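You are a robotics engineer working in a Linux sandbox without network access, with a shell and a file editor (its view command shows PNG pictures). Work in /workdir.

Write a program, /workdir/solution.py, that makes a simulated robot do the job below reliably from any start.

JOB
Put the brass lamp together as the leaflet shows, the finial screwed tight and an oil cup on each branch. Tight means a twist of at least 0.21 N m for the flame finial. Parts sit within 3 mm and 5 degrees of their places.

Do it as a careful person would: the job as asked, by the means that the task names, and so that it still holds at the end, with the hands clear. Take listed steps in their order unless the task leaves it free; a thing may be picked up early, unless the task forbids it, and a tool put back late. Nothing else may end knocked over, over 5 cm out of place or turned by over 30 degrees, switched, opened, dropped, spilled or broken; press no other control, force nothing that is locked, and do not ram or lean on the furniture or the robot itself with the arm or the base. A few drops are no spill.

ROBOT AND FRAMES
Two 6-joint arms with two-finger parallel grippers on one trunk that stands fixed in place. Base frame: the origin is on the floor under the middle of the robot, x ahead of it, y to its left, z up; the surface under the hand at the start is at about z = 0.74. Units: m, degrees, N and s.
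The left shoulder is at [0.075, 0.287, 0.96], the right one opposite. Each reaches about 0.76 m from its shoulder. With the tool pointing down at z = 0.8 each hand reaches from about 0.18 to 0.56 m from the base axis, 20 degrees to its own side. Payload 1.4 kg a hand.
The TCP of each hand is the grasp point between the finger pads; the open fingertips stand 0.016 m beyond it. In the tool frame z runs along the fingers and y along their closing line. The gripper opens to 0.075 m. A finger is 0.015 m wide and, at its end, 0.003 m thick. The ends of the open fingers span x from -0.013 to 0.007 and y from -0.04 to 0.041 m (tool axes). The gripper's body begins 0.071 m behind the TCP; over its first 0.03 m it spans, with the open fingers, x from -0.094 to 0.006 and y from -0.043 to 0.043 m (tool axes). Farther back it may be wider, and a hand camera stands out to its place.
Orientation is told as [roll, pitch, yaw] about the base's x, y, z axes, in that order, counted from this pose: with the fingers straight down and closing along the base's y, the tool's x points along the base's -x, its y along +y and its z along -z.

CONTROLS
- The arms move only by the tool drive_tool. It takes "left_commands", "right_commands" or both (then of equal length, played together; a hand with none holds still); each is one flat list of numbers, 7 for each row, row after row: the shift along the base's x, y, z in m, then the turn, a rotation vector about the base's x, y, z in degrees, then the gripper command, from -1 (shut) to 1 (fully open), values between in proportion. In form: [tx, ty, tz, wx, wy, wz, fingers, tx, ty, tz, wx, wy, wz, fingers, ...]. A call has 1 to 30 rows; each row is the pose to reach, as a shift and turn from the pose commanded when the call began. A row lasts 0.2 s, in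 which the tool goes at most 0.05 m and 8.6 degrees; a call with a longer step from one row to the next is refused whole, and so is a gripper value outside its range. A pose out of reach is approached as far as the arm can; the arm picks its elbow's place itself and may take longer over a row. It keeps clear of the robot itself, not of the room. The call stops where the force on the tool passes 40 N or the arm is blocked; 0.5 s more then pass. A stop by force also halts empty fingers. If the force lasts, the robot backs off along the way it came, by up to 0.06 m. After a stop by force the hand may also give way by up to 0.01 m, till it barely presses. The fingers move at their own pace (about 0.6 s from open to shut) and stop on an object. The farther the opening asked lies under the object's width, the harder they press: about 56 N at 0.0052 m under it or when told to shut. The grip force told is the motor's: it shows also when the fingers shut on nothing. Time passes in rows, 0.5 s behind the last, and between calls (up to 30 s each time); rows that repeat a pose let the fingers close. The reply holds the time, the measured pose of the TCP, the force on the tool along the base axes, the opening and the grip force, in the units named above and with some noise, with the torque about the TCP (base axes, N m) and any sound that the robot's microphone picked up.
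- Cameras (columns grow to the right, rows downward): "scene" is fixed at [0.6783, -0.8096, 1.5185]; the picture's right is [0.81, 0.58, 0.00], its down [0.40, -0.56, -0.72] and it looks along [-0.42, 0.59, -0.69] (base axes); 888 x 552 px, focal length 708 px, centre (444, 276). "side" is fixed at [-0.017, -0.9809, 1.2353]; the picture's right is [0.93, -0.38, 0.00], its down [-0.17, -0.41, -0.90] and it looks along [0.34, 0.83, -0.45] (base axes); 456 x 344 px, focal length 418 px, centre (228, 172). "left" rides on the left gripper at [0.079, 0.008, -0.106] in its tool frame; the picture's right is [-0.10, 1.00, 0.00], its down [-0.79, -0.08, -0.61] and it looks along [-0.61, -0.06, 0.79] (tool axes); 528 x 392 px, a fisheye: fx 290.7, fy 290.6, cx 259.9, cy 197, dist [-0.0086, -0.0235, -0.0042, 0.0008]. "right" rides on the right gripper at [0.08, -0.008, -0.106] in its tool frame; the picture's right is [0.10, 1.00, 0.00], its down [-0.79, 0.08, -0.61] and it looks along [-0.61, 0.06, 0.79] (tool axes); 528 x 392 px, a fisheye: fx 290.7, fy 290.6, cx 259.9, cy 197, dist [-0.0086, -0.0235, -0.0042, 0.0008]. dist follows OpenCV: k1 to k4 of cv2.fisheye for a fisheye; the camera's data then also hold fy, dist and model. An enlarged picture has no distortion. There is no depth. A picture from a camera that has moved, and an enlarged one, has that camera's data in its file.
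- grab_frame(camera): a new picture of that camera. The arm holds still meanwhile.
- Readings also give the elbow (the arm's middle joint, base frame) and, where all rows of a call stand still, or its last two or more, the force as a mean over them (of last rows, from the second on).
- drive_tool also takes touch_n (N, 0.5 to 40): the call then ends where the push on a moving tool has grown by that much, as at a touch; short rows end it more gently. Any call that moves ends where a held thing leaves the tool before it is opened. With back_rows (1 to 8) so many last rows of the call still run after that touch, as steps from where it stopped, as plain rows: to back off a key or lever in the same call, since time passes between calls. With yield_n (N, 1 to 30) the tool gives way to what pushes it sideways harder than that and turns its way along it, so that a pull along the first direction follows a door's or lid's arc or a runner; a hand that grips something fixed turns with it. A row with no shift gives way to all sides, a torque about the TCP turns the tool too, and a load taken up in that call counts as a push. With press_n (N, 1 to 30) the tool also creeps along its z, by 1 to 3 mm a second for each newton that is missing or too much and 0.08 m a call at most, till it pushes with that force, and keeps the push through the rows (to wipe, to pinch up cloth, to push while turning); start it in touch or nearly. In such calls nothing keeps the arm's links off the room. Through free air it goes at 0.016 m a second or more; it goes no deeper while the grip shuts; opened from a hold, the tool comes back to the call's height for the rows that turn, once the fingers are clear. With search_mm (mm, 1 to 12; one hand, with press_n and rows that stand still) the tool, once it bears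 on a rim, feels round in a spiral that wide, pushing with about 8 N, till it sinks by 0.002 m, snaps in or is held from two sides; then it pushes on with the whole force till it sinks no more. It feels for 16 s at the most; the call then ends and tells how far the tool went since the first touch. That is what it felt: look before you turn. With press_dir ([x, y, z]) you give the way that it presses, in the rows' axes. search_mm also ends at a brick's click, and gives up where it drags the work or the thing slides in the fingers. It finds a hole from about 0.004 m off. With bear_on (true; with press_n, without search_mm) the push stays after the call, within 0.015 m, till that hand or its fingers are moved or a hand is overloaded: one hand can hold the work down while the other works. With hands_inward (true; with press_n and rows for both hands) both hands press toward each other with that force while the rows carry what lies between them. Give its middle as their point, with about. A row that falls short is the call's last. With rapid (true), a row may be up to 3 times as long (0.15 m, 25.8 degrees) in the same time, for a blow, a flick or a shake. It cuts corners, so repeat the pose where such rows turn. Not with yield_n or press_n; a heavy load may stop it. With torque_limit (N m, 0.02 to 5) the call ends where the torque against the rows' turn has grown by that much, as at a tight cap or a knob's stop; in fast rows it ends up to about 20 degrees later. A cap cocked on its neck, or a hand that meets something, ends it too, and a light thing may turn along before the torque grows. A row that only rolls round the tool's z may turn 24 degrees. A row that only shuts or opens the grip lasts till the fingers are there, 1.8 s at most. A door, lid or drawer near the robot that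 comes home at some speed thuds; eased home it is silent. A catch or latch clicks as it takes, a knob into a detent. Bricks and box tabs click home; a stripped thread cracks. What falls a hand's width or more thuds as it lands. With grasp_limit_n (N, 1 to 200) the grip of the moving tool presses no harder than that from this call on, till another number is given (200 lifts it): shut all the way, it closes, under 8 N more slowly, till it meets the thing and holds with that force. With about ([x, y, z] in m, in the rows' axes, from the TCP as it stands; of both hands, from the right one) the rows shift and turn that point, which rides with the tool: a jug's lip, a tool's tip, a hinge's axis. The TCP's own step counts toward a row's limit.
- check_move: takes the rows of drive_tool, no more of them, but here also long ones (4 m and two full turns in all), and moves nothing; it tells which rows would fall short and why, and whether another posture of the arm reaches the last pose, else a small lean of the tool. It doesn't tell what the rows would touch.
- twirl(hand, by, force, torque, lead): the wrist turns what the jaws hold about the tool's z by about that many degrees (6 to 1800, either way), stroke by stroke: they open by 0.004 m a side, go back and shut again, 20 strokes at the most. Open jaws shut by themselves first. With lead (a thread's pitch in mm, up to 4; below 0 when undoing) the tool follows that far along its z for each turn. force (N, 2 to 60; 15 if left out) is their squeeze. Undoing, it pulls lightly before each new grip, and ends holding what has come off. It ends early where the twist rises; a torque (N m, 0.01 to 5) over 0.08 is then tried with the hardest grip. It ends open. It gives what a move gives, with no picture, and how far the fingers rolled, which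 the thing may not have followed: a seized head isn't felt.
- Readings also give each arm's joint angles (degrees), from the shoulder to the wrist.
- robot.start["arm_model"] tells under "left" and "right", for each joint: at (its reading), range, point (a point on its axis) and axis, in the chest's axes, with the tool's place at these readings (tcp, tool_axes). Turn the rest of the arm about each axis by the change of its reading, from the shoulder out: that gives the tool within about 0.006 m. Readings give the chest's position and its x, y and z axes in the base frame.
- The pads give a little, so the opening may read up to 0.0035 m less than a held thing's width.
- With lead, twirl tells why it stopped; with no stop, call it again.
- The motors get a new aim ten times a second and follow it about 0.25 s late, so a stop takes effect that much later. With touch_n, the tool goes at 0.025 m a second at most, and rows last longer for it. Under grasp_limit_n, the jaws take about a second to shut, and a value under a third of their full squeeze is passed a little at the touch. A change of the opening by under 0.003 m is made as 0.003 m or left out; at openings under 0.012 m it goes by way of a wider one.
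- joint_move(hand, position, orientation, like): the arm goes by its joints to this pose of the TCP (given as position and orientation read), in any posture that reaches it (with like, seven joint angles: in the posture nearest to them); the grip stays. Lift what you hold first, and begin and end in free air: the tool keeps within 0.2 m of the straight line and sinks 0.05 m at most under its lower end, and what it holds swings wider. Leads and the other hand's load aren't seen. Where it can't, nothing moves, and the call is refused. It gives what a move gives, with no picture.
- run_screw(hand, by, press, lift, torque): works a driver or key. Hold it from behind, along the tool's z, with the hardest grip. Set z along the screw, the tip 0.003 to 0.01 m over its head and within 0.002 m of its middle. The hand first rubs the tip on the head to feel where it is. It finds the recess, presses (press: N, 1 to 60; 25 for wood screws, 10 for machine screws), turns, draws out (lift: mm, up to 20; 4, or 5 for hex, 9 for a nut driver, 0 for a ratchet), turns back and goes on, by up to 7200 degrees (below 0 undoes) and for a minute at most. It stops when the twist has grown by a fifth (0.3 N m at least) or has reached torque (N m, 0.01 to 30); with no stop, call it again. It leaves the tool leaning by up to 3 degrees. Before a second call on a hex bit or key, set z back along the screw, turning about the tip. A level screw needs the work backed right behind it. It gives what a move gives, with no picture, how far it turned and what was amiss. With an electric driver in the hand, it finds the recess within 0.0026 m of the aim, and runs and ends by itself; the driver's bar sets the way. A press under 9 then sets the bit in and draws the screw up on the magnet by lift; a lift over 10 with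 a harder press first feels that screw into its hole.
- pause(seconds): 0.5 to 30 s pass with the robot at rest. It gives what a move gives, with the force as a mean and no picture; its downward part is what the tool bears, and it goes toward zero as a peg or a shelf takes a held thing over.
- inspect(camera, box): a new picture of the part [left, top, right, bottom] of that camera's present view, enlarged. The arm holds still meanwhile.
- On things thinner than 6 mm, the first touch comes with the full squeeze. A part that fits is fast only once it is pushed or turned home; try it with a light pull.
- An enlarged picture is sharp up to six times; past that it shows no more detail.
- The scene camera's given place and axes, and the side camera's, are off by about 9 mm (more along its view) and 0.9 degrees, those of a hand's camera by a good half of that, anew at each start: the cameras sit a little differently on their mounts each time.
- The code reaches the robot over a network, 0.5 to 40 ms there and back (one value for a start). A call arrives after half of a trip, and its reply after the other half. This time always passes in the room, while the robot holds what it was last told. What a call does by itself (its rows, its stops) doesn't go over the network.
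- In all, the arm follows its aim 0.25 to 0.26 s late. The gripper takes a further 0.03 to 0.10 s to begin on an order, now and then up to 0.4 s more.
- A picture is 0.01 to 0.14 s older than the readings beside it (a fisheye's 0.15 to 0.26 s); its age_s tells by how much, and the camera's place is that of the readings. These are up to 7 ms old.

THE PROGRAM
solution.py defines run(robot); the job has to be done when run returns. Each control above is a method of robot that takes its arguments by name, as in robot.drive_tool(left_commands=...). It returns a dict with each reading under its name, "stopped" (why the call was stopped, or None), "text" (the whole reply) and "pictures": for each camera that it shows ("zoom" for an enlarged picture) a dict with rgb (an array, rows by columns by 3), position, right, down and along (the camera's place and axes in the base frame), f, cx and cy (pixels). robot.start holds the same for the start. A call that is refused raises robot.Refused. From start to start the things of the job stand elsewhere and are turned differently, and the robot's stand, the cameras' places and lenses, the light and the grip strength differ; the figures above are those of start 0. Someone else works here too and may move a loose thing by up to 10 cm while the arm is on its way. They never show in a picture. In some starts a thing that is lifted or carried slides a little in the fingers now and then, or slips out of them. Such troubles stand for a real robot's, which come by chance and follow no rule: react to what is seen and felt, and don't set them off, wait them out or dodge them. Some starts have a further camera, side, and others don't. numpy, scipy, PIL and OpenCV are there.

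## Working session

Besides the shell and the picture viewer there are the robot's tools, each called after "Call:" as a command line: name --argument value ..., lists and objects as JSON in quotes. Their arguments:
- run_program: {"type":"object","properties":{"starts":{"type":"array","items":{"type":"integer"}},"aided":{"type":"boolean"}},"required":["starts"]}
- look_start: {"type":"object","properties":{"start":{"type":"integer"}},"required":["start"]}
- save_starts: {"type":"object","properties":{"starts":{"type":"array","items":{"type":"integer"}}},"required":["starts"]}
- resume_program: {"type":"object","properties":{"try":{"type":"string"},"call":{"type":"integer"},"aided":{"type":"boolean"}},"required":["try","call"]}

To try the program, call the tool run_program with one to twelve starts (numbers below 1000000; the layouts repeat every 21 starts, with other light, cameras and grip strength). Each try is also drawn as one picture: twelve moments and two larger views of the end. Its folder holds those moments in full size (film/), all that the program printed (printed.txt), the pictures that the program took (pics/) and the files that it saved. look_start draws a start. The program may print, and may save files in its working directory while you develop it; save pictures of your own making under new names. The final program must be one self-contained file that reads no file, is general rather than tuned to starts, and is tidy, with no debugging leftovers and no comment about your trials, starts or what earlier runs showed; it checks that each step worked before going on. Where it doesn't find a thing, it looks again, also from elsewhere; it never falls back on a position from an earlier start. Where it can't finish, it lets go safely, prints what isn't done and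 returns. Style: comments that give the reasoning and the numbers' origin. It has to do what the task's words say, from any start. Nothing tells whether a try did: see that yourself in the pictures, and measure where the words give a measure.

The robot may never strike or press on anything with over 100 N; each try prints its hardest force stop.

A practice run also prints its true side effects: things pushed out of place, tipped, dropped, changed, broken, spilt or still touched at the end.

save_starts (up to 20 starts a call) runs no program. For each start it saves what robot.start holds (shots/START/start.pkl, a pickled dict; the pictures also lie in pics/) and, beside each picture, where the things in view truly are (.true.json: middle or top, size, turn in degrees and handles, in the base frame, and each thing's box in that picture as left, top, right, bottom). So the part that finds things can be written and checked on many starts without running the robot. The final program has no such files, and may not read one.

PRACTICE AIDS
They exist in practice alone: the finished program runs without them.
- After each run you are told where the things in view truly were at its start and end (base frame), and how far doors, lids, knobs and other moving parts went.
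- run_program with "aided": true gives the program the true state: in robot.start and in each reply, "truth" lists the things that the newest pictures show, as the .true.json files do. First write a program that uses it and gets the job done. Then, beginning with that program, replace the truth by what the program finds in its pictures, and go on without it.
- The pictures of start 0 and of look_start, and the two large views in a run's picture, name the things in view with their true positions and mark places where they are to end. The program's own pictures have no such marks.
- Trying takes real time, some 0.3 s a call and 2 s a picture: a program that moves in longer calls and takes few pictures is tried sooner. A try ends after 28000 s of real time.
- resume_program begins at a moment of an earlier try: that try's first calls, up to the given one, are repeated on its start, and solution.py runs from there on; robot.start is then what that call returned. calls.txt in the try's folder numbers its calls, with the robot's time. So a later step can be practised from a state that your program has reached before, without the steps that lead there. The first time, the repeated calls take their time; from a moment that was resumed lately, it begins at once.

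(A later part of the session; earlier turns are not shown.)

```bash
cd /workdir/src; cat space.py bench.py grips.py plan.py
```

```text
from arm import *


# --- Keeping clear -------------------------------------------------------------------------------------------

TRUNK = np.array([[-0.2, -0.42, 0.0], [0.125, 0.42, 0.89]])     # corners of the plate that carries the arms
CLEAR = 0.015       # m kept round the hand on free moves: several times the error of a fast move


class Space:
    """Everything that one arm has to keep clear of, as it stands now."""

    def __init__(self, bench, arm, ignore=(), other=True):
        self.arm = arm
        things = [t for t in bench.things if t not in ignore and t is not arm.held]
        self.tree = cKDTree(np.vstack([bench.clutter] + [t.skin() for t in things]))
        self.other = bench.other(arm).balls() if other else None

    def clearance(self, q, width, load=None, floor=0.0):
        """Least free distance for each posture. Bulky parts of the arm count 5 mm larger than the fingertips.

        load: points of a held thing, in tool axes. floor: how much lower the table counts."""
        centres, radii = self.arm.balls(q, width)
        radii = radii + 0.005 * np.r_[~TIPS, np.ones(len(radii) - len(TIPS))]
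        if load is not None:
            centres = np.concatenate([apply(self.arm.posed(q), load), centres], -2)
            radii = np.r_[np.zeros(len(load)), radii]
        small = radii < 0.02
        gap = centres[..., 2] - TABLE + floor - radii
        for mine, far in ((small, 0.035), (~small, 0.09)):
            apart = self.tree.query(centres[..., mine, :], distance_upper_bound=far)[0]
            gap[..., mine] = np.minimum(gap[..., mine], apart - radii[mine])
        gap = gap.min(-1)
        # check_move shows that the robot keeps about 0.04 m from its plate and 0.015 m from its upper arm.
        ends, sizes = centres[..., :-4, :], radii[:-4]
        outside = np.maximum(np.maximum(TRUNK[0] - ends, ends - TRUNK[1]), 0)
        gap = np.minimum(gap, (norm(outside) - sizes).min(-1) - 0.034)
        hand = np.r_[:len(radii) - 40:5, len(radii) - 40:len(radii) - 12]
        upper = norm(centres[..., hand, None, :] - centres[..., None, -4:, :])
        gap = np.minimum(gap, (upper - radii[hand, None] - radii[-4:]).min((-1, -2)) - 0.01)
        if self.other is not None:
            mine, theirs = radii > 0.004, self.other[1] > 0.004
            apart = norm(centres[..., mine, None, :] - self.other[0][theirs])
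            gap = np.minimum(gap, (apart - radii[mine, None] - self.other[1][theirs]).min((-1, -2)) - 0.01)
        return gap

    def route(self, goal, width):
        """Joint angles along a free way to the goal: direct, or by way of one or two drawn postures."""
        arm, start = self.arm, self.arm.q
        load = arm.held.load() if arm.held else None
        ends = self.clearance(np.array([start, goal]), width, load)
        tips = arm.posed(np.array([start, goal]))[:, :3, 3]

        def leg(a, b):
            return a + np.linspace(0, 1, int(np.abs((b - a) * [1, 1, 1, 0.6, 0.5, 0.4]).max() / 2) + 2)[1:, None] * (b - a)

        def free(a, b):
            # Near an end that is itself tight, the way need only widen with the distance from it.
            for q in (leg(a, b)[3::4], leg(a, b)):
                if len(q):
                    away = norm(arm.posed(q)[:, None, :3, 3] - tips)
                    need = np.minimum((ends - 0.002 + 0.15 * away).min(1), CLEAR)
                    if (self.clearance(q, width, load) < need).any():
                        return False
            return True

        if free(start, goal):
            return leg(start, goal)
        draw = np.random.default_rng(0)
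        for scatter in (8, 16, 28, 45):
            vias = start + draw.uniform(0, 1, (70, 1)) * (goal - start) + draw.normal(0, scatter, (70, 6))
            vias = np.clip(vias - [0, 0.7 * scatter, 0, 0, 0, 0], Q_LOW + 8, Q_HIGH - 8)
            vias = vias[(arm.reach(arm.posed(vias))[1] > 5) & (self.clearance(vias, width, load) > 1.5 * CLEAR)]
            vias = vias[np.argsort(norm(vias - start) + norm(vias - goal))]
            outward, inward = [], []
            for via in vias[:25]:
                out, back = free(start, via), free(via, goal)
                if out and back:
                    return np.vstack([leg(start, via), leg(via, goal)])
                outward, inward = outward + [via] * out, inward + [via] * back
            for a in outward[:4]:
                for b in inward[:4]:
                    if free(a, b):
                        return np.vstack([leg(start, a), leg(a, b), leg(b, goal)])
        raise Trouble(f'no free way for the {arm.side} arm')

    def way_out(self, T, width, length=0.05):
        """The straight way off a tight place that gains room soonest: its end, and the least room on it."""
        back = -T[:3, 2]
        ways = unit([back, back + 0.4 * UP, back + UP, back + 3 * UP, UP, back * [1, 1, 0]]
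                    + [back + 0.4 * sign * T[:3, 0] for sign in (1, -1)])
        steps = length * np.array([0.06, 0.12, 0.2, 0.3, 0.45, 0.7, 1.0])
        poses = shifted(T, ways[:, None] * steps[:, None])
        q, room = self.arm.reach(poses)
        gap = np.where(room > 0, self.clearance(q, width, floor=0.003), -1)
        best = np.argmax(4 * gap.min(1) + np.minimum(gap, CLEAR).mean(1))
        return poses[best, -1], gap[best].min()


def travel(bench, arm, T, pace=0.04):
    """Take the arm to a true pose along a free way."""
    goal, room = inverse(arm.side, arm.aim(T))
    if room < 0:
        raise Trouble(f'a pose is out of the {arm.side} arm\'s reach')
    q = Space(bench, arm).route(goal, arm.width)
    poses, last, rows = forward(arm.side, q)[0], arm.read, []
    for k in range(len(q) - 1):
        step = difference(poses[k + 1], last)
        # Short rows near both ends, where things are close and the arm would cut corners.
        near = min(norm(poses[k, :3, 3] - end[:3, 3]) for end in (arm.read, poses[-1]))
        if max(norm(step[:3]), norm(step[3:]) / 3.2) > min(pace, 0.015 + near / 2):
            rows, last = rows + [k], poses[k]
    arm.steer(q[rows + [-1]])


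def withdraw(bench, arm):
    """Draw the hand straight back out of wherever it is."""
    arm.follow([Space(bench, arm).way_out(arm.T, arm.width)[0]], 0.01, free=False)
from space import *


# --- The parts, the cameras, and looking at the one with the other -------------------------------------------

# How each kind can rest on the table: the upward direction in its own axes and the height of its origin (mm).
UPRIGHT = ((0, 0, 1), 0)
RESTS = {kind: [UPRIGHT] for kind in ('foot', 'dish', 'stout', 'ring', 'slim', 'bowl', 'bead', 'cup')}
RESTS['branch'] = [((0.06, 1, 0), 6.6), ((0.06, -1, 0), 6.6), ((-0.36, 0, 0.93), 17), ((0.06, 0, 1), 17)]
RESTS['finial'] = [((0.22, 0.954, -0.2), 14.8), ((-0.22, 0.954, -0.2), 14.8)]
ROUND = ('foot', 'dish', 'stout', 'slim', 'bead')     # these look alike however they are turned


def resting(shift, degrees):
    """Doubt of a thing that lies on a level face: free to slide and to turn, but not to rise or lean."""
    return doubt([shift, shift, 0.0002], [0.15, 0.15, degrees])


class Thing:
    """A part of the lamp: loose on the table, held by an arm, or fitted to another part."""

    def __init__(self, bench, kind, T, cov):
        self.kind, self.shape = kind, SHAPE[kind]
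        self.fitted = self.lost = False
        self.failures = []
        self.frame = Frame(bench.belief, T, cov)
        self.shapes = [self.shape, SHAPE['rod']] if kind == 'foot' else [self.shape]

    @property
    def T(self):
        return self.frame.T

    @property
    def centre(self):
        return apply(self.T, self.shape.centre)

    def skin(self):
        return apply(self.T, np.vstack([shape.skin() for shape in self.shapes]))

    def failed(self, arm, grips):
        """A cost for the grips that are like one that has failed with this arm."""
        cost = np.zeros(len(grips))
        for who, G in self.failures:
            apart = norm(grips[:, :3, :3].reshape(-1, 9) - G[:3, :3].ravel()) + norm(grips[:, :3, 3] - G[:3, 3]) / 0.03
            cost += (who is arm) * 1.2 * np.exp(-apart / 0.6)
        return cost

    def load(self):
        """A thinned-out skin, in the axes of the hand that holds the thing."""
        points = self.shape.skin()
        return apply(self.frame.local, points[::len(points) // 80 + 1])


class Bench:
    """The robot, and all that it knows of the table."""

    def __init__(self, robot):
        self.robot, self.belief = robot, Belief()
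        self.things, self.clutter = [], np.zeros((0, 3))
        self.arms = [Arm(self, side) for side in SIDES]
        self.lenses = {name: View(picture) for name, picture in robot.start['pictures'].items()}
        self.cameras = {arm.side: arm.camera for arm in self.arms}
        self.fixed = [name for name in self.lenses if name not in SIDES]
        for name in self.fixed:     # the task: off by about 9 mm and 0.9 degrees
            self.cameras[name] = Frame(self.belief, self.lenses[name].read, doubt(0.009, 0.8))

    def other(self, arm):
        return self.arms[arm is self.arms[0]]

    def note(self, reply):
        for arm in self.arms:
            arm.note(reply)
        return reply

    def snap(self, name, at=None, radius=0.0):
        """A camera's whole picture, or an enlarged one of a ball round a point; None if that is out of sight."""
        view = None
        if at is None:
            view = View(self.robot.grab_frame(camera=name)['pictures'][name])
        else:
            lens, P = self.lenses[name], apply(inv(self.cameras[name].T), at)
            middle, half = lens.project(P), max(radius / norm(P) * lens.f, lens.h / 12)
            if angle(P, UP) < 56 and (middle > 8).all() and (middle < [lens.w - 8, lens.h - 8]).all():
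                low, high = np.maximum(middle - half, 0), np.minimum(middle + half, [lens.w, lens.h])
                box = [int(v) for v in (*low, *high)]
                view = View(self.robot.inspect(camera=name, box=box)['pictures']['zoom'])
        if view:
            view.camera, view.name = self.cameras[name], name
        return view

    def screen(self, camera, but=None, fingers=True):
        """A test of which points the arms, and the parts but one, hide from a camera."""
        solids = [(shape, inv(t.T), 0.0005) for t in self.things if t is not but for shape in t.shapes]
        balls = []
        for arm in self.arms:
            centres, radii = arm.balls()
            own = camera is arm.camera
            if fingers:
                margin = 0.0006 if own else 0.0015
                solids += [(SHAPE[name], inv(arm.T @ pose(p=[0, sign * arm.width / 2, 0])), margin)
                           for name, sign in (('finger', 1), ('thumb', -1))]
            solids.append((SHAPE['palm'], inv(arm.T), 0.0))
            if not own:
                balls.append(np.column_stack([centres, radii])[len(TIPS) + 16:])
        balls = np.vstack(balls)

        def hidden(eye, X):
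            ray, C = X - eye, balls[:, :3] - eye
            t = np.clip(ray @ C.T / (ray * ray).sum(1)[:, None], 0, 1)
            out = (norm(ray[:, None] * t[..., None] - C) < balls[:, 3]).any(1)
            for shape, back, margin in solids:
                if not out.all():
                    out[~out] = shape.hides(apply(back, eye), apply(back, X[~out]), margin)
            return out
        hidden.solids = [([k for k in SHAPE if SHAPE[k] is s][0], b, m) for s, b, m in solids]  # DEV
        return hidden

    def trace(self, view, thing, shape=None):
        """The thing's edges in a picture, as believed now."""
        cov = self.belief.spread(thing.frame, view.camera, thing.T[:3, 3])
        return Trace(view, view.camera.T, shape or thing.shape, thing.T, cov, self.screen(view.camera, thing))

    def accept(self, trace, frame):
        self.belief.learn(frame, trace.view.camera, trace.T, trace.A, trace.b)

    def measure(self, view, thing, shape=None, need=0.6):
        """Fit the thing in a picture and learn from it. True if it is there, False if not, None if hidden."""
        trace = self.trace(view, thing, shape) if view else None
        if not trace or not trace.draw() or trace.share < 0.2:
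            return None
        holder = thing.frame.parent if thing.frame.parent in self.arms else None
        before, best = self.belief.cov, None
        # The filter may be too sure: a part can slide or swing in the fingers. The wider the doubt that
        # a match needs, the better it has to be.
        for shift, degrees, toll in ((0, 0, 0), (0.002, 2, 0.08), (0.006, 8, 0.16)):
            self.belief.cov, starts = before.copy(), []
            if shift:
                thing.frame.loosen(doubt(shift, degrees) if holder else resting(shift / 2, degrees * (thing.kind not in ROUND)))
                for arm in self.arms:
                    arm.loosen(doubt(shift / 2, degrees / 12))
                if holder:
                    starts = [about(apply(holder.T, holder.pad), turn(holder.T[:3, 1], k * degrees)) @ thing.T for k in (-2, 2)]
            trace = self.trace(view, thing, shape).search(starts)
            show(trace, (thing.kind if shape is not SHAPE['tip'] else 'tip') + '+' * bool(shift), need + toll)  # DEV
            if trace.worth - toll > (best[0] if best else need):
                best = trace.worth - toll, trace, self.belief.cov
            if best and best[0] > 0.74:
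                break
        self.belief.cov = best[2] if best else before
        if best:
            self.accept(best[1], thing.frame)
        return bool(best)

    def calibrate(self, arm):
        """Find the camera's true seat on the hand from the outlines of the fingers, at two openings."""
        good = 0
        for opening in (0.03, 0.06):
            arm.grip(opening)
            for view in (self.snap(arm.side), self.snap(arm.side, apply(arm.T, [0, 0, -0.005]), 0.055)):
                cov = self.belief.spread(arm, arm.camera, arm.T[:3, 3])
                trace = Trace(view, arm.camera.T, jaws(arm.width), arm.T, cov, self.screen(arm.camera, fingers=False))
                ray = unit(arm.T[:3, 3] - arm.camera.T[:3, 3])
                trace = trace.search([] if good else [shifted(arm.T, ray * d) for d in (-0.008, 0.008)])
                show(trace, 'jaws', 0.7)  # DEV
                if trace.worth > 0.7:
                    self.accept(trace, arm)
                    good += 1
        return good >= 3
from bench import *


# --- Ways to hold each part ----------------------------------------------------------------------------------

def girdle(height, width, cost=0.0):
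    """Pinches across a turned part at one height, from every side."""
    return [((0, 0, height), (np.cos(a), np.sin(a), 0), width, cost) for a in np.radians(np.arange(0, 180, 15))]


# Each pinch: its middle (mm) and its direction in the part's axes, the width there (mm), and a cost that
# ranks a grip on flat faces or a tall cylinder before one on a lip or a tube.
PINCHES = {
    'dish': girdle(15.5, 24), 'bowl': girdle(21.5, 24), 'ring': girdle(9.5, 58), 'bead': girdle(7, 30),
    'stout': girdle(20, 38.7), 'slim': girdle(25, 26.4),
    'cup': [((1.7 * x, 1.7 * y, 27), (x, y, 0), 46.6, 0) for x, y, _ in circle(1, 0, 5)],
    'finial': girdle(5.7, 26) + [((0, 0, 33), (0, 1, 0), 6, 0.3), ((0, 0, 32), (1, 0, 0), 31, 1.0)],
    'branch': [((3.5, 0, 9), (0, 1, 0), 11.6, 0), ((20, 0, 26), (0, 1, 0), 10, 0.6), ((45, 0, 7.5), (0, 1, 0), 10, 0.8),
               ((0, 0, -8.5), (1, 0, 0), 11.8, 0.3), ((20, 0, 20), (0, 0, 1), 23.5, 0.8),
               ((44.5, 0, 7.3), (0, 0, 1), 11, 0.8), ((60, 0, 20.5), (1, 0, 0), 20, 1.0)],
}
# Places on the pads to pinch with (mm, tool axes), and their cost: the deeper, the more room for error.
PADS = (((-2, 0, 4), 0.0), ((0, 0, 8), 0.1), ((0.5, 0, 10.3), 0.2), ((1, 0, 12), 0.4))
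SPARE = 0.009       # m between each open finger and the part


class Grips:
    """All grips on one kind of part that keep the hand off the rest of it; T is the tool in the part's axes."""
    known = {}

    def __init__(self, kind):
        tree, found, tested = cKDTree(SHAPE[kind].skin()), [], {}
        for middle, across, width, cost in PINCHES[kind]:
            first = np.cross(across, UP if abs(across[2]) < 0.5 else [1, 0, 0])
            ahead = turn(across, np.arange(0, 360, 10)) @ first
            R = np.vstack([np.stack([np.cross(y, ahead), y + 0 * ahead, ahead], -1) for y in np.outer([1, -1], across)])
            for pad, more in PADS:
                T = pose(R, (middle - R @ pad) / 1000)
                # A girdle is tested from one side only, except on the finial, whose flame is flat.
                case = middle, pad, across if kind == 'finial' else None
                if case not in tested:
                    centres, radii = hand_balls(T, width / 1000 + 0.0025)
                    gap = tree.query(centres, distance_upper_bound=0.04)[0] - radii
                    tested[case] = (gap[:, :len(TIPS)].min(1) > 0.0003) & (gap[:, len(TIPS):].min(1) > 0.004)
                found += [(G, width / 1000, cost + more, np.array(pad) / 1000) for G in T[tested[case]]]
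        self.T, self.width, self.cost, self.pad = map(np.array, zip(*found))

    @classmethod
    def of(cls, kind):
        if kind not in cls.known:
            cls.known[kind] = cls(kind)
        return cls.known[kind]


def opened(width, spare=SPARE):
    return np.minimum(width + 2 * spare, 0.075)


def standoff(T, by):
    """The tool drawn back from a part on the table: half along its fingers, half upward."""
    return shifted(T, by * unit(UP - T[..., :3, 2]))


def strain(arm, T):
    """Cost of tool poses that come near the end of a joint or of the reach; infinite beyond."""
    q, room = arm.reach(T)
    folded = np.maximum(np.abs(q[..., 4] - 90) - 55, 0) / 15    # wrist nearly locked: it swings wide for little
    return np.where(room > 1, 4 / np.maximum(room, 1) + folded, np.inf)


def crowding(gap, least):
    """Cost of a free distance: infinite under the least, and fading over the next centimetre."""
    return np.where(gap > least, 0.8 * np.exp(np.minimum(least - gap, 0) / 0.004), np.inf)
from grips import *


# --- Choosing arm, grip and seat -----------------------------------------------------------------------------

ROD = 0.219         # height of the rod's tip
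# Height at which each part sits on the rod: the foot's neck, then the parts' own heights added up.
LEVELS = {'dish': 0.0405, 'stout': 0.0605, 'ring': 0.1005, 'slim': 0.1185, 'bowl': 0.1685, 'bead': 0.1945,
          'finial': 0.2085}
PEGS = {'branch': 0.016, 'cup': 0.009}      # length of a branch's tenon, and of its pin


def cheapest(bound, surcharge, limit=np.inf):
    """The least bound + surcharge and its place, the slow surcharge being worked out only where it may matter."""
    best, order = (limit, None), np.argsort(bound, axis=None)
    for start in range(0, min(order.size, 2400), 40):
        batch = order[start:start + 40]
        batch = batch[bound.flat[batch] < best[0] - 0.05]
        if not len(batch):
            break
        total = bound.flat[batch] + surcharge(*np.unravel_index(batch, bound.shape))
        if total.min() < best[0]:
            best = total.min(), np.unravel_index(batch[total.argmin()], bound.shape)
    return best


class Spots:
    """Poses on the table, to take a thing from or to put it down at."""

    def __init__(self, poses, extra=0.0):
        self.poses, self.extra = poses, extra

    def bound(self, arm, T, pad):
        cost = strain(arm, T)
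        near = np.isfinite(cost)
        centres, radii = hand_balls(T[near], 0.04)
        low = (centres[..., 2] - radii - 0.004 * (SHUT_BALLS[:, 2] < -0.03)).min(-1) - TABLE
        cost[near] += strain(arm, standoff(T[near], 0.04)) / 2 + np.where(low > 0.0008, 0, np.inf)
        return cost + self.extra

    def surcharge(self, space, T, pad, width):
        q = space.arm.reach(np.array([T, standoff(T, 0.02)]))[0]
        return crowding(space.clearance(q, opened(width), floor=0.005).min(0), 0.003)


class Seats:
    """Poses on the lamp that a part may go to, straight down from depth above; each on its holder."""

    def __init__(self, kind, holders, places, extra=0.0):
        self.kind, self.holders, self.places, self.extra = kind, holders, np.array(places), extra
        self.depth = PEGS[kind] if kind in PEGS else ROD - LEVELS[kind]

    @property
    def poses(self):
        return np.array([holder.T for holder in self.holders]) @ self.places

    def swing(self, T, pad):
        """Degrees by which the hand has to swing down round its pinch, lest the rod's tip meet the palm.

        The palm begins 0.056 m behind the pinch; from 66 degrees on, the rod passes in front of it."""
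        over = TABLE + ROD + 0.006 - (T[..., 2, 3] + (T[..., 2, :3] * pad).sum(-1))
        need = np.minimum(np.degrees(np.arccos(0.056 / np.maximum(over, 0.056))), 66)
        return np.maximum(need - np.degrees(np.arctan2(-T[..., 2, 0], -T[..., 2, 2])), 0) * (need > 0) * (self.kind in LEVELS)

    def bound(self, arm, T, pad):
        swing = self.swing(T, pad)
        top, low = shifted(T, (self.depth + 0.02) * UP), strain(arm, swung(T, pad, swing))
        # A part that is let go on the rod before it is down slides the rest of the way: possible, but rough.
        low = np.where(swing > 0, np.minimum(low, 3) + np.maximum(swing - 16, 0) / 20, low)
        return (strain(arm, top) + low) * 0.7 + self.extra

    def surcharge(self, space, T, pad, width):
        top, low = shifted(T, self.depth * UP), swung(T, pad, self.swing(T, pad))
        gap = space.clearance(space.arm.reach(np.array([top, low]))[0], opened(width, 0.003))
        slides = self.swing(T, pad) > 0
        return crowding(gap[0], 0.001) + np.minimum(crowding(gap[1], 0.001), np.where(slides, 2, np.inf))


def swung(T, pad, degrees):
    """The tool swung round the pinch, its camera's side going down."""
    R = turn([0, -1, 0], degrees)
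    return T @ pose(R, pad - (R @ pad[..., None])[..., 0])


class Way:
    """The cheapest way to bring a thing from a pose on the table to one of the goal's poses."""

    def __init__(self, bench, thing, goal, start=None, limit=np.inf):
        self.cost, self.arm = limit, None
        grips, table = Grips.of(thing.kind), Spots(thing.T if start is None else start)
        for arm in bench.arms:
            picks = table.poses @ grips.T
            first = grips.cost + table.bound(arm, picks, None) + thing.failed(arm, grips.T)
            usable = np.flatnonzero(np.isfinite(first))
            T, pads, widths = goal.poses @ grips.T[usable, None], grips.pad[usable], grips.width[usable]
            bound = first[usable, None] + goal.bound(arm, T, pads[:, None])
            space, crowd = Space(bench, arm, [thing], other=False), np.full(len(usable), np.nan)

            def surcharge(i, j):
                new = np.unique(i[np.isnan(crowd[i])])
                crowd[new] = table.surcharge(space, picks[usable[new]], None, widths[new])
                total, free = crowd[i], np.isfinite(crowd[i])
                total[free] += goal.surcharge(space, T[i, j][free], pads[i][free], widths[i][free])
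                return total

            cost, place = cheapest(bound, surcharge, self.cost)
            if place:
                self.cost, self.arm, self.grip, self.seat = cost, arm, usable[place[0]], place[1]


def best_seat(bench, arm, goal):
    """The goal's cheapest pose for what the arm holds, as it truly sits in the fingers."""
    T, space = goal.poses @ inv(arm.held.frame.local), Space(bench, arm, other=False)
    place = cheapest(goal.bound(arm, T, arm.pad), lambda j: goal.surcharge(space, T[j], arm.pad, arm.width))[1]
    if not place:
        raise Trouble(f'the {arm.held.kind} cannot be placed as it is held')
    return place[0]
```

```bash
cd /workdir/src; cat moves.py job.py exp.py; cat ../tools/g.sh ../tools/pics.py ../tools/fits.py ../tools/dry.py ../tools/sim0.py
```

```text
from plan import *


# --- Looking -------------------------------------------------------------------------------------------------

def park(bench, arm):
    """Take the arm high up and out to its own side."""
    s = -MIRROR[arm.side]
    home = pose(tilted(35 * s, 25), [0.29, 0.47 * s, 1.02])
    if norm(difference(arm.T, home)[:3]) > 0.03:
        travel(bench, arm, home)


def glance(bench, camera, thing):
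    """Measure a thing in an enlarged picture: true if it is there, false if not, None if it is out of sight."""
    reach = 3 * np.sqrt(np.trace(bench.belief.spread(thing.frame, bench.cameras[camera], thing.centre)[:3, :3]))
    return bench.measure(bench.snap(camera, thing.centre, thing.shape.radius + 0.008 + reach), thing)


def face(bench, arm, at, subjects, worker=None, poses=()):
    """Put the hand where its camera sees the subjects (things, with the shapes to look for) round a point.

    Beside a working arm it looks across that arm's own view, and keeps clear of the poses that it will take."""
    azimuth, dip, distance = (a.ravel() for a in np.meshgrid(np.arange(-180, 180, 12), (5, 20, 35, 50, 65),
                                                             (0.22, 0.27, 0.33, 0.42)))
    # The point is put 14 degrees off the fingers' direction: well above the fingertips in the picture.
    R, sight = tilted(azimuth, 76 - dip), tilted(azimuth, 90 - dip)[..., 2]
    T = pose(R, at - sight * distance[:, None] - R @ arm.camera.local[:3, 3])
    bound, space = strain(arm, T) + 5 * distance + np.abs(dip - 28) / 60, Space(bench, arm)
    if worker:
        bound += 2 * (unit(sight * [1, 1, 0]) @ unit((at - worker.camera.T[:3, 3]) * [1, 1, 0])) ** 2
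        centres, radii = worker.balls(worker.reach(np.array([worker.T, *poses]))[0])
        space.other = np.vstack(centres), np.tile(radii, len(centres))
    screens = [bench.screen(arm.camera, thing) for thing, _ in subjects]

    def surcharge(batch):
        cost = np.where(space.clearance(arm.reach(T[batch])[0], arm.width) > 0.022, 0, np.inf)
        for k in np.flatnonzero(cost == 0):
            for (thing, shape), hidden in zip(subjects, screens):
                trace = Trace(arm.lens, T[batch[k]] @ arm.camera.local, shape, thing.T, None, hidden)
                cost[k] += 2.5 * (1 - trace.draw() * trace.share) ** 2
        return cost

    for _ in range(3):
        place = cheapest(bound, surcharge)[1]
        if place is None:
            break
        log('face', arm.side, azimuth[place], dip[place], distance[place])  # DEV
        try:
            return travel(bench, arm, T[place])
        except Trouble:
            bound += 3 * (norm(T[:, :3, 3] - T[place][:3, 3]) < 0.08)


def compare(bench, subjects, cameras):
    """Measure things in the same pictures, where the errors of cameras and arms cancel.

    Gives, for each camera and thing, whether it was found (1), missed (-1) or out of sight (0)."""
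    middles = np.array([apply(thing.T, shape.centre) for thing, shape in subjects])
    at = middles.mean(0)
    radius = max(norm(middle - at) + shape.radius for middle, (_, shape) in zip(middles, subjects))
    found = []
    for camera in cameras:
        view = bench.snap(camera, at, radius + 0.003)
        found.append([{True: 1, False: -1, None: 0}[bench.measure(view, *subject)] for subject in subjects])
    return np.array(found)


# --- Taking a part and putting it down -----------------------------------------------------------------------

def take(bench, arm, thing, k):
    """Take the thing off the table with its grip number k, and measure how it sits in the fingers."""
    grips = Grips.of(thing.kind)
    G, width, pad = grips.T[k], grips.width[k], grips.pad[k]
    park(bench, bench.other(arm))
    arm.grip(opened(width))
    travel(bench, arm, standoff(thing.T @ G, 0.05))
    for by, within in ((0.012, 0.003), (0.0, 0.001)):
        thing.frame.loosen(resting(0.0005, 0 if thing.kind in ROUND else 0.5))
        if not glance(bench, arm.side, thing):
            thing.lost = True
            raise Trouble(f'the {thing.kind} is not where it was')
        arm.settle(standoff(thing.T @ G, by), within, 3)
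    log('before close', difference(arm.T, thing.T @ G) * 1000)  # DEV
    DEV.width = width  # DEV
    arm.grip(0.0, 200)
    log('closed', arm.width * 1000, width * 1000)  # DEV
    off = apply(inv(arm.T), apply(thing.T @ G, pad))[1]
    thing.frame.put(shifted(thing.T, -off * arm.T[:3, 1]), doubt([0.0015, 0.0006, 0.0015], [2, 4, 2], arm.T[:3, :3]), arm)
    arm.held, arm.pad = thing, pad
    arm.follow([shifted(arm.T, 0.012 * UP), standoff(shifted(arm.T, 0.012 * UP), 0.04)], 0.01)
    if not glance(bench, arm.side, thing):
        raise Trouble(f'the {thing.kind} is not in the fingers as it should be')
    log('in hand', arm.width * 1000, difference(thing.frame.local, inv(G)) * [1e3, 1e3, 1e3, 57, 57, 57])  # DEV


def let_go(bench, arm, spare=SPARE):
    """Open the fingers as far as there is room, and draw them away."""
    space = Space(bench, arm)
    widths = opened(arm.width, np.linspace(spare, 0.003, 4))
    gap = space.clearance(np.tile(arm.q, (4, 1)), widths, floor=0.005)
    arm.relax()
    arm.held = None
    arm.grip(widths[np.argmax(np.minimum(gap, 0.002))])
    withdraw(bench, arm)


def put_down(bench, arm, spot):
    """Set the held thing down at a pose on the table."""
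    thing = arm.held
    park(bench, bench.other(arm))
    travel(bench, arm, shifted(spot, 0.04 * UP) @ inv(thing.frame.local))
    thing.frame.loosen(SLIDING)
    glance(bench, arm.side, thing)
    arm.follow([shifted(spot, 0.008 * UP) @ inv(thing.frame.local)])
    arm.follow([shifted(spot, -0.003 * UP) @ inv(thing.frame.local)], 0.003, free=False)
    thing.frame.put(spot, resting(0.003, 0 if thing.kind in ROUND else 4))
    let_go(bench, arm)
    thing.lost = not glance(bench, arm.side, thing)


# --- Fitting a part ------------------------------------------------------------------------------------------

SLIDING = doubt(0.0005, 1)      # how far a part commonly creeps in the fingers on its way


class Fitting:
    """A held part on its way down to its seat."""

    def __init__(self, bench, arm, seats):
        j = best_seat(bench, arm, seats)
        self.bench, self.arm, self.thing, self.seats = bench, arm, arm.held, seats
        self.holder, self.place, self.depth = seats.holders[j], seats.places[j], seats.depth
        self.subjects = [(self.holder, SHAPE['tip'] if self.holder.kind == 'foot' else self.holder.shape),
                         (self.thing, self.thing.shape)]
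        self.aside = np.zeros(3)

    def hand(self, height):
        """The tool's pose with the part so high above its seat."""
        return shifted(self.holder.T @ shifted(self.place, height * UP) @ inv(self.thing.frame.local), self.aside)

    def off(self):
        return difference(self.thing.T, self.holder.T @ self.place)

    def look(self):
        arm, bench = self.arm, self.bench
        found = compare(bench, self.subjects, [arm.side, bench.other(arm).side])
        if found.min() < 1:
            found = np.vstack([found, compare(bench, self.subjects, bench.fixed)])
        if found.max(0).min() < 1:
            raise Trouble(f'the {self.thing.kind} and its seat are not both to be seen')
        log('off', self.off() * [1e3, 1e3, 1e3, 57, 57, 57], 'sd', np.sqrt(np.diag(self.bench.belief.spread(self.thing.frame, self.holder.frame, self.thing.T[:3, 3]))) * [1e4, 1e4, 1e4, 570, 570, 570])  # DEV

    def approach(self):
        bench, arm, low = self.bench, self.arm, self.hand(0)
        travel(bench, arm, self.hand(self.depth + 0.02))
        mouth = apply(self.holder.T @ self.place, [0, 0, self.depth * (self.thing.kind != 'branch')])
        face(bench, bench.other(arm), mouth, self.subjects, arm,
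             [self.hand(self.depth), swung(low, arm.pad, self.seats.swing(low, arm.pad))])
        self.thing.frame.loosen(SLIDING)
        self.look()

    def line_up(self):
        """Hold the part 3 mm over the mouth, till fresh pictures show it there. Each move of the arm
        scatters by about 0.6 mm, so it is no use asking for much less."""
        self.aside = np.zeros(3)
        for _ in range(4):
            self.arm.settle(self.hand(self.depth + 0.003), 0.001)
            self.thing.frame.loosen(SLIDING / 9)
            self.look()
            if norm(self.off()[:2]) < 0.0012 and self.off()[2] < self.depth + 0.005:
                break

    def sink(self, height, stir=0.0):
        """Aim the part at a height above its seat, rubbing it round a circle of radius stir on the way."""
        round_trip = shifted(self.hand(height), circle(stir, 0, 10)[[*range(10), 0]]) if stir else []
        self.arm.follow([*round_trip, self.hand(height)], 0.01 if stir else 0.002, free=False)
        log('   sink', height * 1000, stir * 1000, self.off() * [1e3, 1e3, 1e3, 57, 57, 57], self.arm.force)  # DEV

    def work_down(self, height, stirs=(0.002, 0.0035, 0.0035)):
        """Take the part down to that height, feeling for the way where it catches; false if it stays caught.

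        It is never aimed more than 7 mm under where it is, so the soft arm presses with 3 or 4 N at most."""
        left = list(stirs)
        while self.off()[2] > height + 0.0015:
            before = self.off()[2]
            aim = max(before - 0.007, height - 0.002)
            self.sink(aim)
            while self.off()[2] > max(before - 0.003, height + 0.0015):
                if not left:
                    return False
                self.sink(aim, left.pop(0))
        return True

    def enter(self):
        """Get the part well on its way: on the rod, past the step where the thread ends, 14 mm down."""
        for _ in range(4):
            self.line_up()
            if self.work_down(max(self.depth - (0.008 if self.thing.kind in PEGS else 0.02), 0.001)):
                return
            self.sink(self.depth + 0.006)
            self.thing.frame.loosen(9 * SLIDING)
        raise Trouble(f'the {self.thing.kind} does not go on')

    def lower(self):
        """Let a part down the rod as far as the hand can go. Before the rod's tip meets the palm, the hand
        swings down round its pinch, in a grip so light that the part stays upright."""
        arm, space = self.arm, Space(self.bench, self.arm)
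        swing, done = self.seats.swing(self.hand(0), arm.pad), 0.0

        def go(height, degrees):
            T = swung(self.hand(height), arm.pad, degrees)
            q, room = arm.reach(T)
            if room < 1 or space.clearance(q, arm.width) < 0.001:
                return False
            arm.follow([T], 0.008, free=False)
            error = difference(arm.T, T)
            log('   lowered', height * 1000, degrees, error * 1000, arm.force)  # DEV
            self.aside += 0.6 * error[:3] * [1, 1, 0]   # where the rod pushes the hand, it gives way
            return error[2] < 0.007 and norm(error[3:]) < 0.05

        for height in np.linspace(self.off()[2], -0.001, int(self.off()[2] / 0.018) + 2)[1:]:
            if swing > 3 and not done and self.seats.swing(self.hand(height - 0.005), arm.pad) > 0 and self.thing.kind != 'ring':
                arm.grip(0.0, 14)
                done = swing
            if not go(height, done):
                break

    def press(self):
        """Push a branch or a cup home."""
        self.work_down(0.001)
        for beyond in (0.006, 0.014):
            self.sink(-beyond, 0.0015)
            if self.off()[2] < 0.0005:
                break

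    def release(self):
        """Let go, and see that the part sits on its seat."""
        bench, thing = self.bench, self.thing
        yaw = 0 if thing.kind in ROUND else 1 if thing.kind == 'branch' else 4
        thing.frame.put(self.holder.T @ self.place, doubt([0.0005, 0.0005, 0.0015], [1, 1, yaw]), self.holder.frame)
        let_go(bench, self.arm)
        below = self.holder if thing.kind in PEGS else [t for t in bench.things if t.fitted and t.kind == {'dish': 'foot', 'stout': 'dish', 'ring': 'stout', 'slim': 'ring', 'bowl': 'slim', 'bead': 'bowl'}[thing.kind]][0]
        seen = compare(bench, [(below, below.shape), (thing, thing.shape)], bench.cameras)
        log('seated', seen.tolist(), self.off() * [1e3, 1e3, 1e3, 57, 57, 57])  # DEV
        thing.fitted = True
from moves import *


# --- The job -------------------------------------------------------------------------------------------------

YAWS = turn(UP, np.arange(0, 360, 15.0))
SOCKETS = turn(UP, np.arange(0, 360, 90.0))


def fitted(bench, kind):
    return [thing for thing in bench.things if thing.kind == kind and thing.fitted]


def seats_for(bench, kind):
    """The free places on the lamp for a part of this kind."""
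    if kind == 'branch':
        ring = fitted(bench, 'ring')[0]
        places = [T for T in pose(SOCKETS) @ pose(p=[0.0185, 0, 0.018])
                  if all(norm(T[:2, 3] - other.frame.local[:2, 3]) > 0.01 for other in fitted(bench, kind))]
        return Seats(kind, [ring] * len(places), places)
    if kind == 'cup':
        free = [b for b in fitted(bench, 'branch') if all(c.frame.parent is not b.frame for c in fitted(bench, kind))]
        return Seats(kind, [b for b in free for _ in YAWS], np.tile(pose(YAWS, [0.06, 0, 0.0217]), (len(free), 1, 1)))
    return Seats(kind, fitted(bench, 'foot') * len(YAWS), pose(YAWS, [0, 0, LEVELS[kind]]))


def fit(bench, thing):
    seats = seats_for(bench, thing.kind)
    way = Way(bench, thing, seats)
    if not way.arm:
        raise Trouble(f'no way for the {thing.kind}')
    log('PLAN', thing.kind, way.cost, way.arm.side, way.grip, way.seat)  # DEV
    take(bench, way.arm, thing, way.grip)
    fitting = Fitting(bench, way.arm, seats)
    fitting.approach()
    fitting.enter()
    if thing.kind in PEGS:
        fitting.press()
    else:
        fitting.lower()
    fitting.release()
from job import *
import sys; sys.path.insert(0,'/workdir/tools')
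from sim0 import true_pose, KEY
DEV.on=True
def setup(robot):
    robot=Counted(robot); b=Bench(robot)
    for t in robot.truth:
        k,T=true_pose(t); b.things.append(Thing(b,k,T,resting(.001,0 if k in ROUND else 2)+(doubt(.0005,2) if t['tilt'] else 0)))
        b.things[-1].fitted=k=='foot'
    for a in b.arms: park(b,a)
    for a in b.arms: log('calib',b.calibrate(a))
    DEV.on=False
    for name in b.cameras:
        v=b.snap(name)
        for t in sorted(b.things,key=lambda t:-t.shape.radius)[:9]: b.measure(v,t)
    DEV.on=True
    return b
def refresh(b,thing):
    r=b.robot.grab_frame(camera='scene'); L=[true_pose(t) for t in r['truth']]
    L=[T for k,T in L if k==thing.kind and all(norm(T[:3,3]-o.T[:3,3])>.01 for o in b.things if o is not thing)]
    if L: thing.frame.put(min(L,key=lambda T:norm(T[:3,3]-thing.T[:3,3])),resting(.002,0 if thing.kind in ROUND else 2))
    thing.lost=False
def do(b,kind):
    for attempt in range(3):
        L=[t for t in b.things if t.kind==kind and not t.fitted]; s=seats_for(b,kind)
        thing=min(L,key=lambda t:Way(b,t,s).cost) if len(L)>1 else L[0]
        try: return fit(b,thing)
        except Trouble as e:
            log('TROUBLE',e)
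            if any(a.held for a in b.arms): raise
            for a in b.arms: park(b,a)
            refresh(b,thing)
def guarded(f):
    def run(robot):
        import traceback
        try: f(robot)
        except Exception: log('CRASH',traceback.format_exc()[-900:]); print('crash')
    return run
#!/bin/bash
# g.sh RUN pattern
grep -v "settle\|^ *File\|^ *[~^]*$" /workdir/runs/$1*/log.txt | grep -E "$2" | cut -c1-${3:-140}
import sys,glob,cv2; sys.path.insert(0,'/workdir/tools')
from mont import mont
d=sorted(glob.glob('/workdir/runs/'+sys.argv[1]+'*'))[-1]; sc=float(sys.argv[2])
F=[f for i in sys.argv[3:] for f in (sorted(glob.glob('%s/pics/%03d_*.png'%(d,int(i)))) if i[0]!='f' else [sorted(glob.glob(d+'/film/*'))[int(i[1:])]])]
mont(F,'/workdir/v/p.png',min(len(F),max(1,int(1600/(cv2.imread(F[0]).shape[1]*sc)))),sc,[f.split('/')[-1] for f in F])
import sys,glob; sys.path.insert(0,'/workdir/tools')
from mont import mont
d=sorted(glob.glob('/workdir/runs/'+sys.argv[1]+'*'))[-1]; n=[int(x) for x in sys.argv[2:]]
mont(['%s/fits/%04d.jpg'%(d,i) for i in n],'/workdir/v/f.png',min(5,len(n)),1,[str(i) for i in n])
"""Kinematic dry run: perfect arms, no pictures."""
from sim0 import *
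import job, exp, dev
from job import *
class Dry:
    Refused=RuntimeError
    def __init__(self,s):
        self.start=pickle.load(open(f'/workdir/shots/{s}/start.pkl','rb')); self.T={a:read_pose(self.start,a) for a in SIDES}; self.w={a:.075 for a in SIDES}; self.n=0
    def drive_tool(self,**kw):
        self.n+=1; DEV.calls+=1
        for a in SIDES:
            if a+'_commands' in kw:
                r=np.reshape(kw[a+'_commands'],(-1,7))[-1]; self.T[a]=nudged(self.T[a],np.r_[r[:3],np.radians(r[3:6])])
                self.w[a]=(r[6]+1)*.0375 if r[6]>-1 else DEV.width if 'grasp_limit_n' in kw else self.w[a]
        out={'stopped':None,'text':''}
        for a in SIDES:
            out.update({a+'_position':self.T[a][:3,3],a+'_orientation':Rotation.from_matrix(self.T[a][:3,:3]@DOWN).as_euler('xyz',degrees=True),a+'_grip_width':self.w[a],a+'_contact_force':[0,0,0]})
        return out
Arm.FRICTION=np.zeros(6); Arm.BACKLASH=0
Bench.snap=lambda *a,**k:None
Bench.measure=lambda *a,**k:True
def dry(s):
    b=Bench(Dry(s))
    for t in truth(s):
        k,T=true_pose(t); b.things.append(Thing(b,k,T,doubt(.001,1))); b.things[-1].fitted=k=='foot'
    for a in b.arms: park(b,a)
    return b
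def cheat(b,thing):
    s=seats_for(b,thing.kind); thing.frame.put(s.poses[0],doubt(.001,1),s.holders[0].frame); thing.fitted=True
    for a in b.arms: a.held=None
if __name__=='__main__':
    DEV.on=False
    for s in map(int,sys.argv[1:]) if sys.argv[1:] else range(21):
        b=dry(s); out=[]; t0=time.time()
        for kind in ['dish','stout','ring','slim']+['branch']*4+['bowl','bead','finial']+['cup']*4:
            L=[t for t in b.things if t.kind==kind and not t.fitted]; se=seats_for(b,kind)
            c,i=min((Way(b,t,se).cost,i) for i,t in enumerate(L))
            try:
                if kind=='finial': raise Trouble('')
                fit(b,L[i]); out.append('%s %.1f'%(kind[:2],c))
            except Trouble as e:
                out.append('%s %.1f[%s]'%(kind[:2],c,str(e)[:11] if c<9 else '')); cheat(b,L[i])
        print(s,'%ds'%(time.time()-t0),b.robot.n,' '.join(out),flush=True)
import sys; sys.path[:0]=['/workdir/src','/workdir/tools']
from job import *
import pickle, json, time
from mont import mont
DEV.on=False
KEY={'lamp foot':'foot','drip dish':'dish','stout lamp stem':'stout','branch ring':'ring','slim lamp stem':'slim','star oil bowl':'bowl','lamp bead':'bead','lamp branch':'branch','small oil cup':'cup','flame finial':'finial'}
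BOX={'foot':(0,0,.1095),'dish':(0,0,.01),'stout':(0,0,.02),'ring':(0,0,.009),'slim':(0,0,.025),'bowl':(0,0,.013),'bead':(0,0,.007),'branch':(.032,0,.0085),'cup':(0,0,.014),'finial':(0,0,.03)}
def true_pose(t):
    k=KEY[t['name']]; R=turn(UP,t['yaw']+54*(k in('cup','bowl')))
    if k=='branch': R=R@(turn([1,0,0],90)@turn(UP,3.4)@turn([0,1,0],0)@turn(UP,-3.4) if t['tilt']>60 else turn([0,1,0],t['tilt']*(-1 if t['tilt']<10 else 1)))
    if k=='branch' and t['tilt']>60: R=R@turn(UP,3.4)
    if k=='finial': R=R@turn([1,0,0],t['tilt'])
    return k,pose(R,np.array(t['centre'])-R@BOX[k])
class Fake:
    def __init__(self,s): self.start=pickle.load(open(f'/workdir/shots/{s}/start.pkl','rb'))
def truth(s):
    seen={}
    for c in ('scene','side','left','right'):
        try:
            for t in json.load(open(f'/workdir/shots/{s}/pics/000_{c}.true.json'))['things']: seen[tuple(t['centre'])]=t
        except FileNotFoundError: pass
    return list(seen.values())
def fake(s):
    b=Bench(Fake(s))
    for t in truth(s):
        k,T=true_pose(t); b.things.append(Thing(b,k,T,doubt(.001,1)))
    return b
```

Call:
run_program --starts '[5,0]' --aided true

```text
start 5: the program ran to its end; ended at 163 s after 118 calls; force stops 0; side effects: none; picture: runs/017_start5/film.png
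truly, at the start (base frame, m): lamp foot middle [0.528, 0.065, 0.849], turned -97.0 degrees; drip dish middle [0.485, 0.224, 0.75], turned -100.0 degrees; stout lamp stem middle [0.345, 0.487, 0.76], turned 14.0 degrees; branch ring middle [0.317, 0.06, 0.749], turned -8.0 degrees; slim lamp stem middle [0.341, 0.228, 0.765], turned -113.0 degrees; star oil bowl middle [0.437, 0.486, 0.753], turned -176.0 degrees; lamp bead middle [0.624, 0.316, 0.747], turned -127.0 degrees; lamp branch middle [0.588, -0.31, 0.748], turned 19.0 degrees; small oil cup middle [0.463, -0.362, 0.754], turned -148.0 degrees; lamp branch middle [0.47, -0.176, 0.767], turned -10.0 degrees; small oil cup middle [0.399, 0.091, 0.754], turned 98.0 degrees; lamp branch middle [0.635, -0.07, 0.753], turned 11.0 degrees; small oil cup middle [0.348, -0.201, 0.754], turned -109.0 degrees; lamp branch middle [0.345, -0.056, 0.748], turned 129.0 degrees; small oil cup middle [0.41, -0.084, 0.754], turned 33.0 degrees; flame finial middle [0.615, 0.206, 0.749], turned -76.0 degrees
truly, at the end (base frame, m): lamp foot middle [0.528, 0.065, 0.849], turned -97.0 degrees; drip dish middle [0.528, 0.064, 0.79], turned -92.0 degrees; stout lamp stem middle [0.528, 0.065, 0.82], turned -115.0 degrees; branch ring middle [0.307, 0.047, 0.749], turned -8.0 degrees; slim lamp stem middle [0.341, 0.228, 0.765], turned -113.0 degrees; star oil bowl middle [0.437, 0.486, 0.753], turned -176.0 degrees; lamp bead middle [0.624, 0.316, 0.747], turned -127.0 degrees; lamp branch middle [0.588, -0.31, 0.748], turned 19.0 degrees; small oil cup middle [0.463, -0.362, 0.754], turned -148.0 degrees; lamp branch middle [0.47, -0.176, 0.767], turned -10.0 degrees; small oil cup middle [0.399, 0.091, 0.754], turned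 98.0 degrees; lamp branch middle [0.635, -0.07, 0.753], turned 11.0 degrees; small oil cup middle [0.348, -0.201, 0.754], turned -109.0 degrees; lamp branch middle [0.345, -0.056, 0.748], turned 129.0 degrees; small oil cup middle [0.41, -0.084, 0.754], turned 33.0 degrees; flame finial middle [0.615, 0.206, 0.749], turned -76.0 degrees
crash

start 0: the program ran to its end; ended at 444 s after 309 calls; force stops 0; side effects: none; picture: runs/017_start0/film.png
truly, at the start (base frame, m): lamp foot middle [0.293, -0.113, 0.849], turned 173.0 degrees; drip dish middle [0.48, 0.073, 0.75], turned -162.0 degrees; stout lamp stem middle [0.252, 0.227, 0.76], turned -108.0 degrees; branch ring middle [0.364, 0.075, 0.749], turned 166.0 degrees; slim lamp stem middle [0.486, -0.074, 0.765], turned 49.0 degrees; star oil bowl middle [0.413, 0.248, 0.753], turned -13.0 degrees; lamp bead middle [0.301, 0.322, 0.747], turned 110.0 degrees; lamp branch middle [0.587, -0.21, 0.748], turned -106.0 degrees; small oil cup middle [0.49, -0.145, 0.754], turned -30.0 degrees; lamp branch middle [0.486, -0.243, 0.748], turned -54.0 degrees; small oil cup middle [0.239, -0.256, 0.754], turned 56.0 degrees; lamp branch middle [0.335, -0.224, 0.753], turned 179.0 degrees; small oil cup middle [0.29, -0.555, 0.754], turned 54.0 degrees; lamp branch middle [0.547, -0.363, 0.748], turned -45.0 degrees; small oil cup middle [0.239, -0.427, 0.754], turned -44.0 degrees; flame finial middle [0.514, 0.255, 0.749], turned 170.0 degrees
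truly, at the end (base frame, m): lamp foot middle [0.293, -0.113, 0.849], turned 173.0 degrees; drip dish middle [0.294, -0.114, 0.79], turned 165.0 degrees; stout lamp stem middle [0.293, -0.114, 0.82], turned -110.0 degrees; branch ring middle [0.294, -0.113, 0.849], turned 157.0 degrees; slim lamp stem middle [0.294, -0.114, 0.883], turned -60.0 degrees; star oil bowl middle [0.293, -0.114, 0.921], turned -16.0 degrees; lamp bead middle [0.294, -0.114, 0.941], turned -30.0 degrees; lamp branch middle [0.587, -0.21, 0.748], turned -106.0 degrees; small oil cup middle [0.49, -0.145, 0.754], turned -30.0 degrees; lamp branch middle [0.315, -0.066, 0.864], turned 67.0 degrees; small oil cup middle [0.239, -0.256, 0.754], turned 56.0 degrees; lamp branch middle [0.247, -0.093, 0.864], turned 157.0 degrees; small oil cup middle [0.29, -0.555, 0.754], turned 54.0 degrees; lamp branch middle [0.547, -0.363, 0.748], turned -45.0 degrees; small oil cup middle [0.239, -0.427, 0.754], turned -44.0 degrees; flame finial middle [0.514, 0.255, 0.749], turned 170.0 degrees
```

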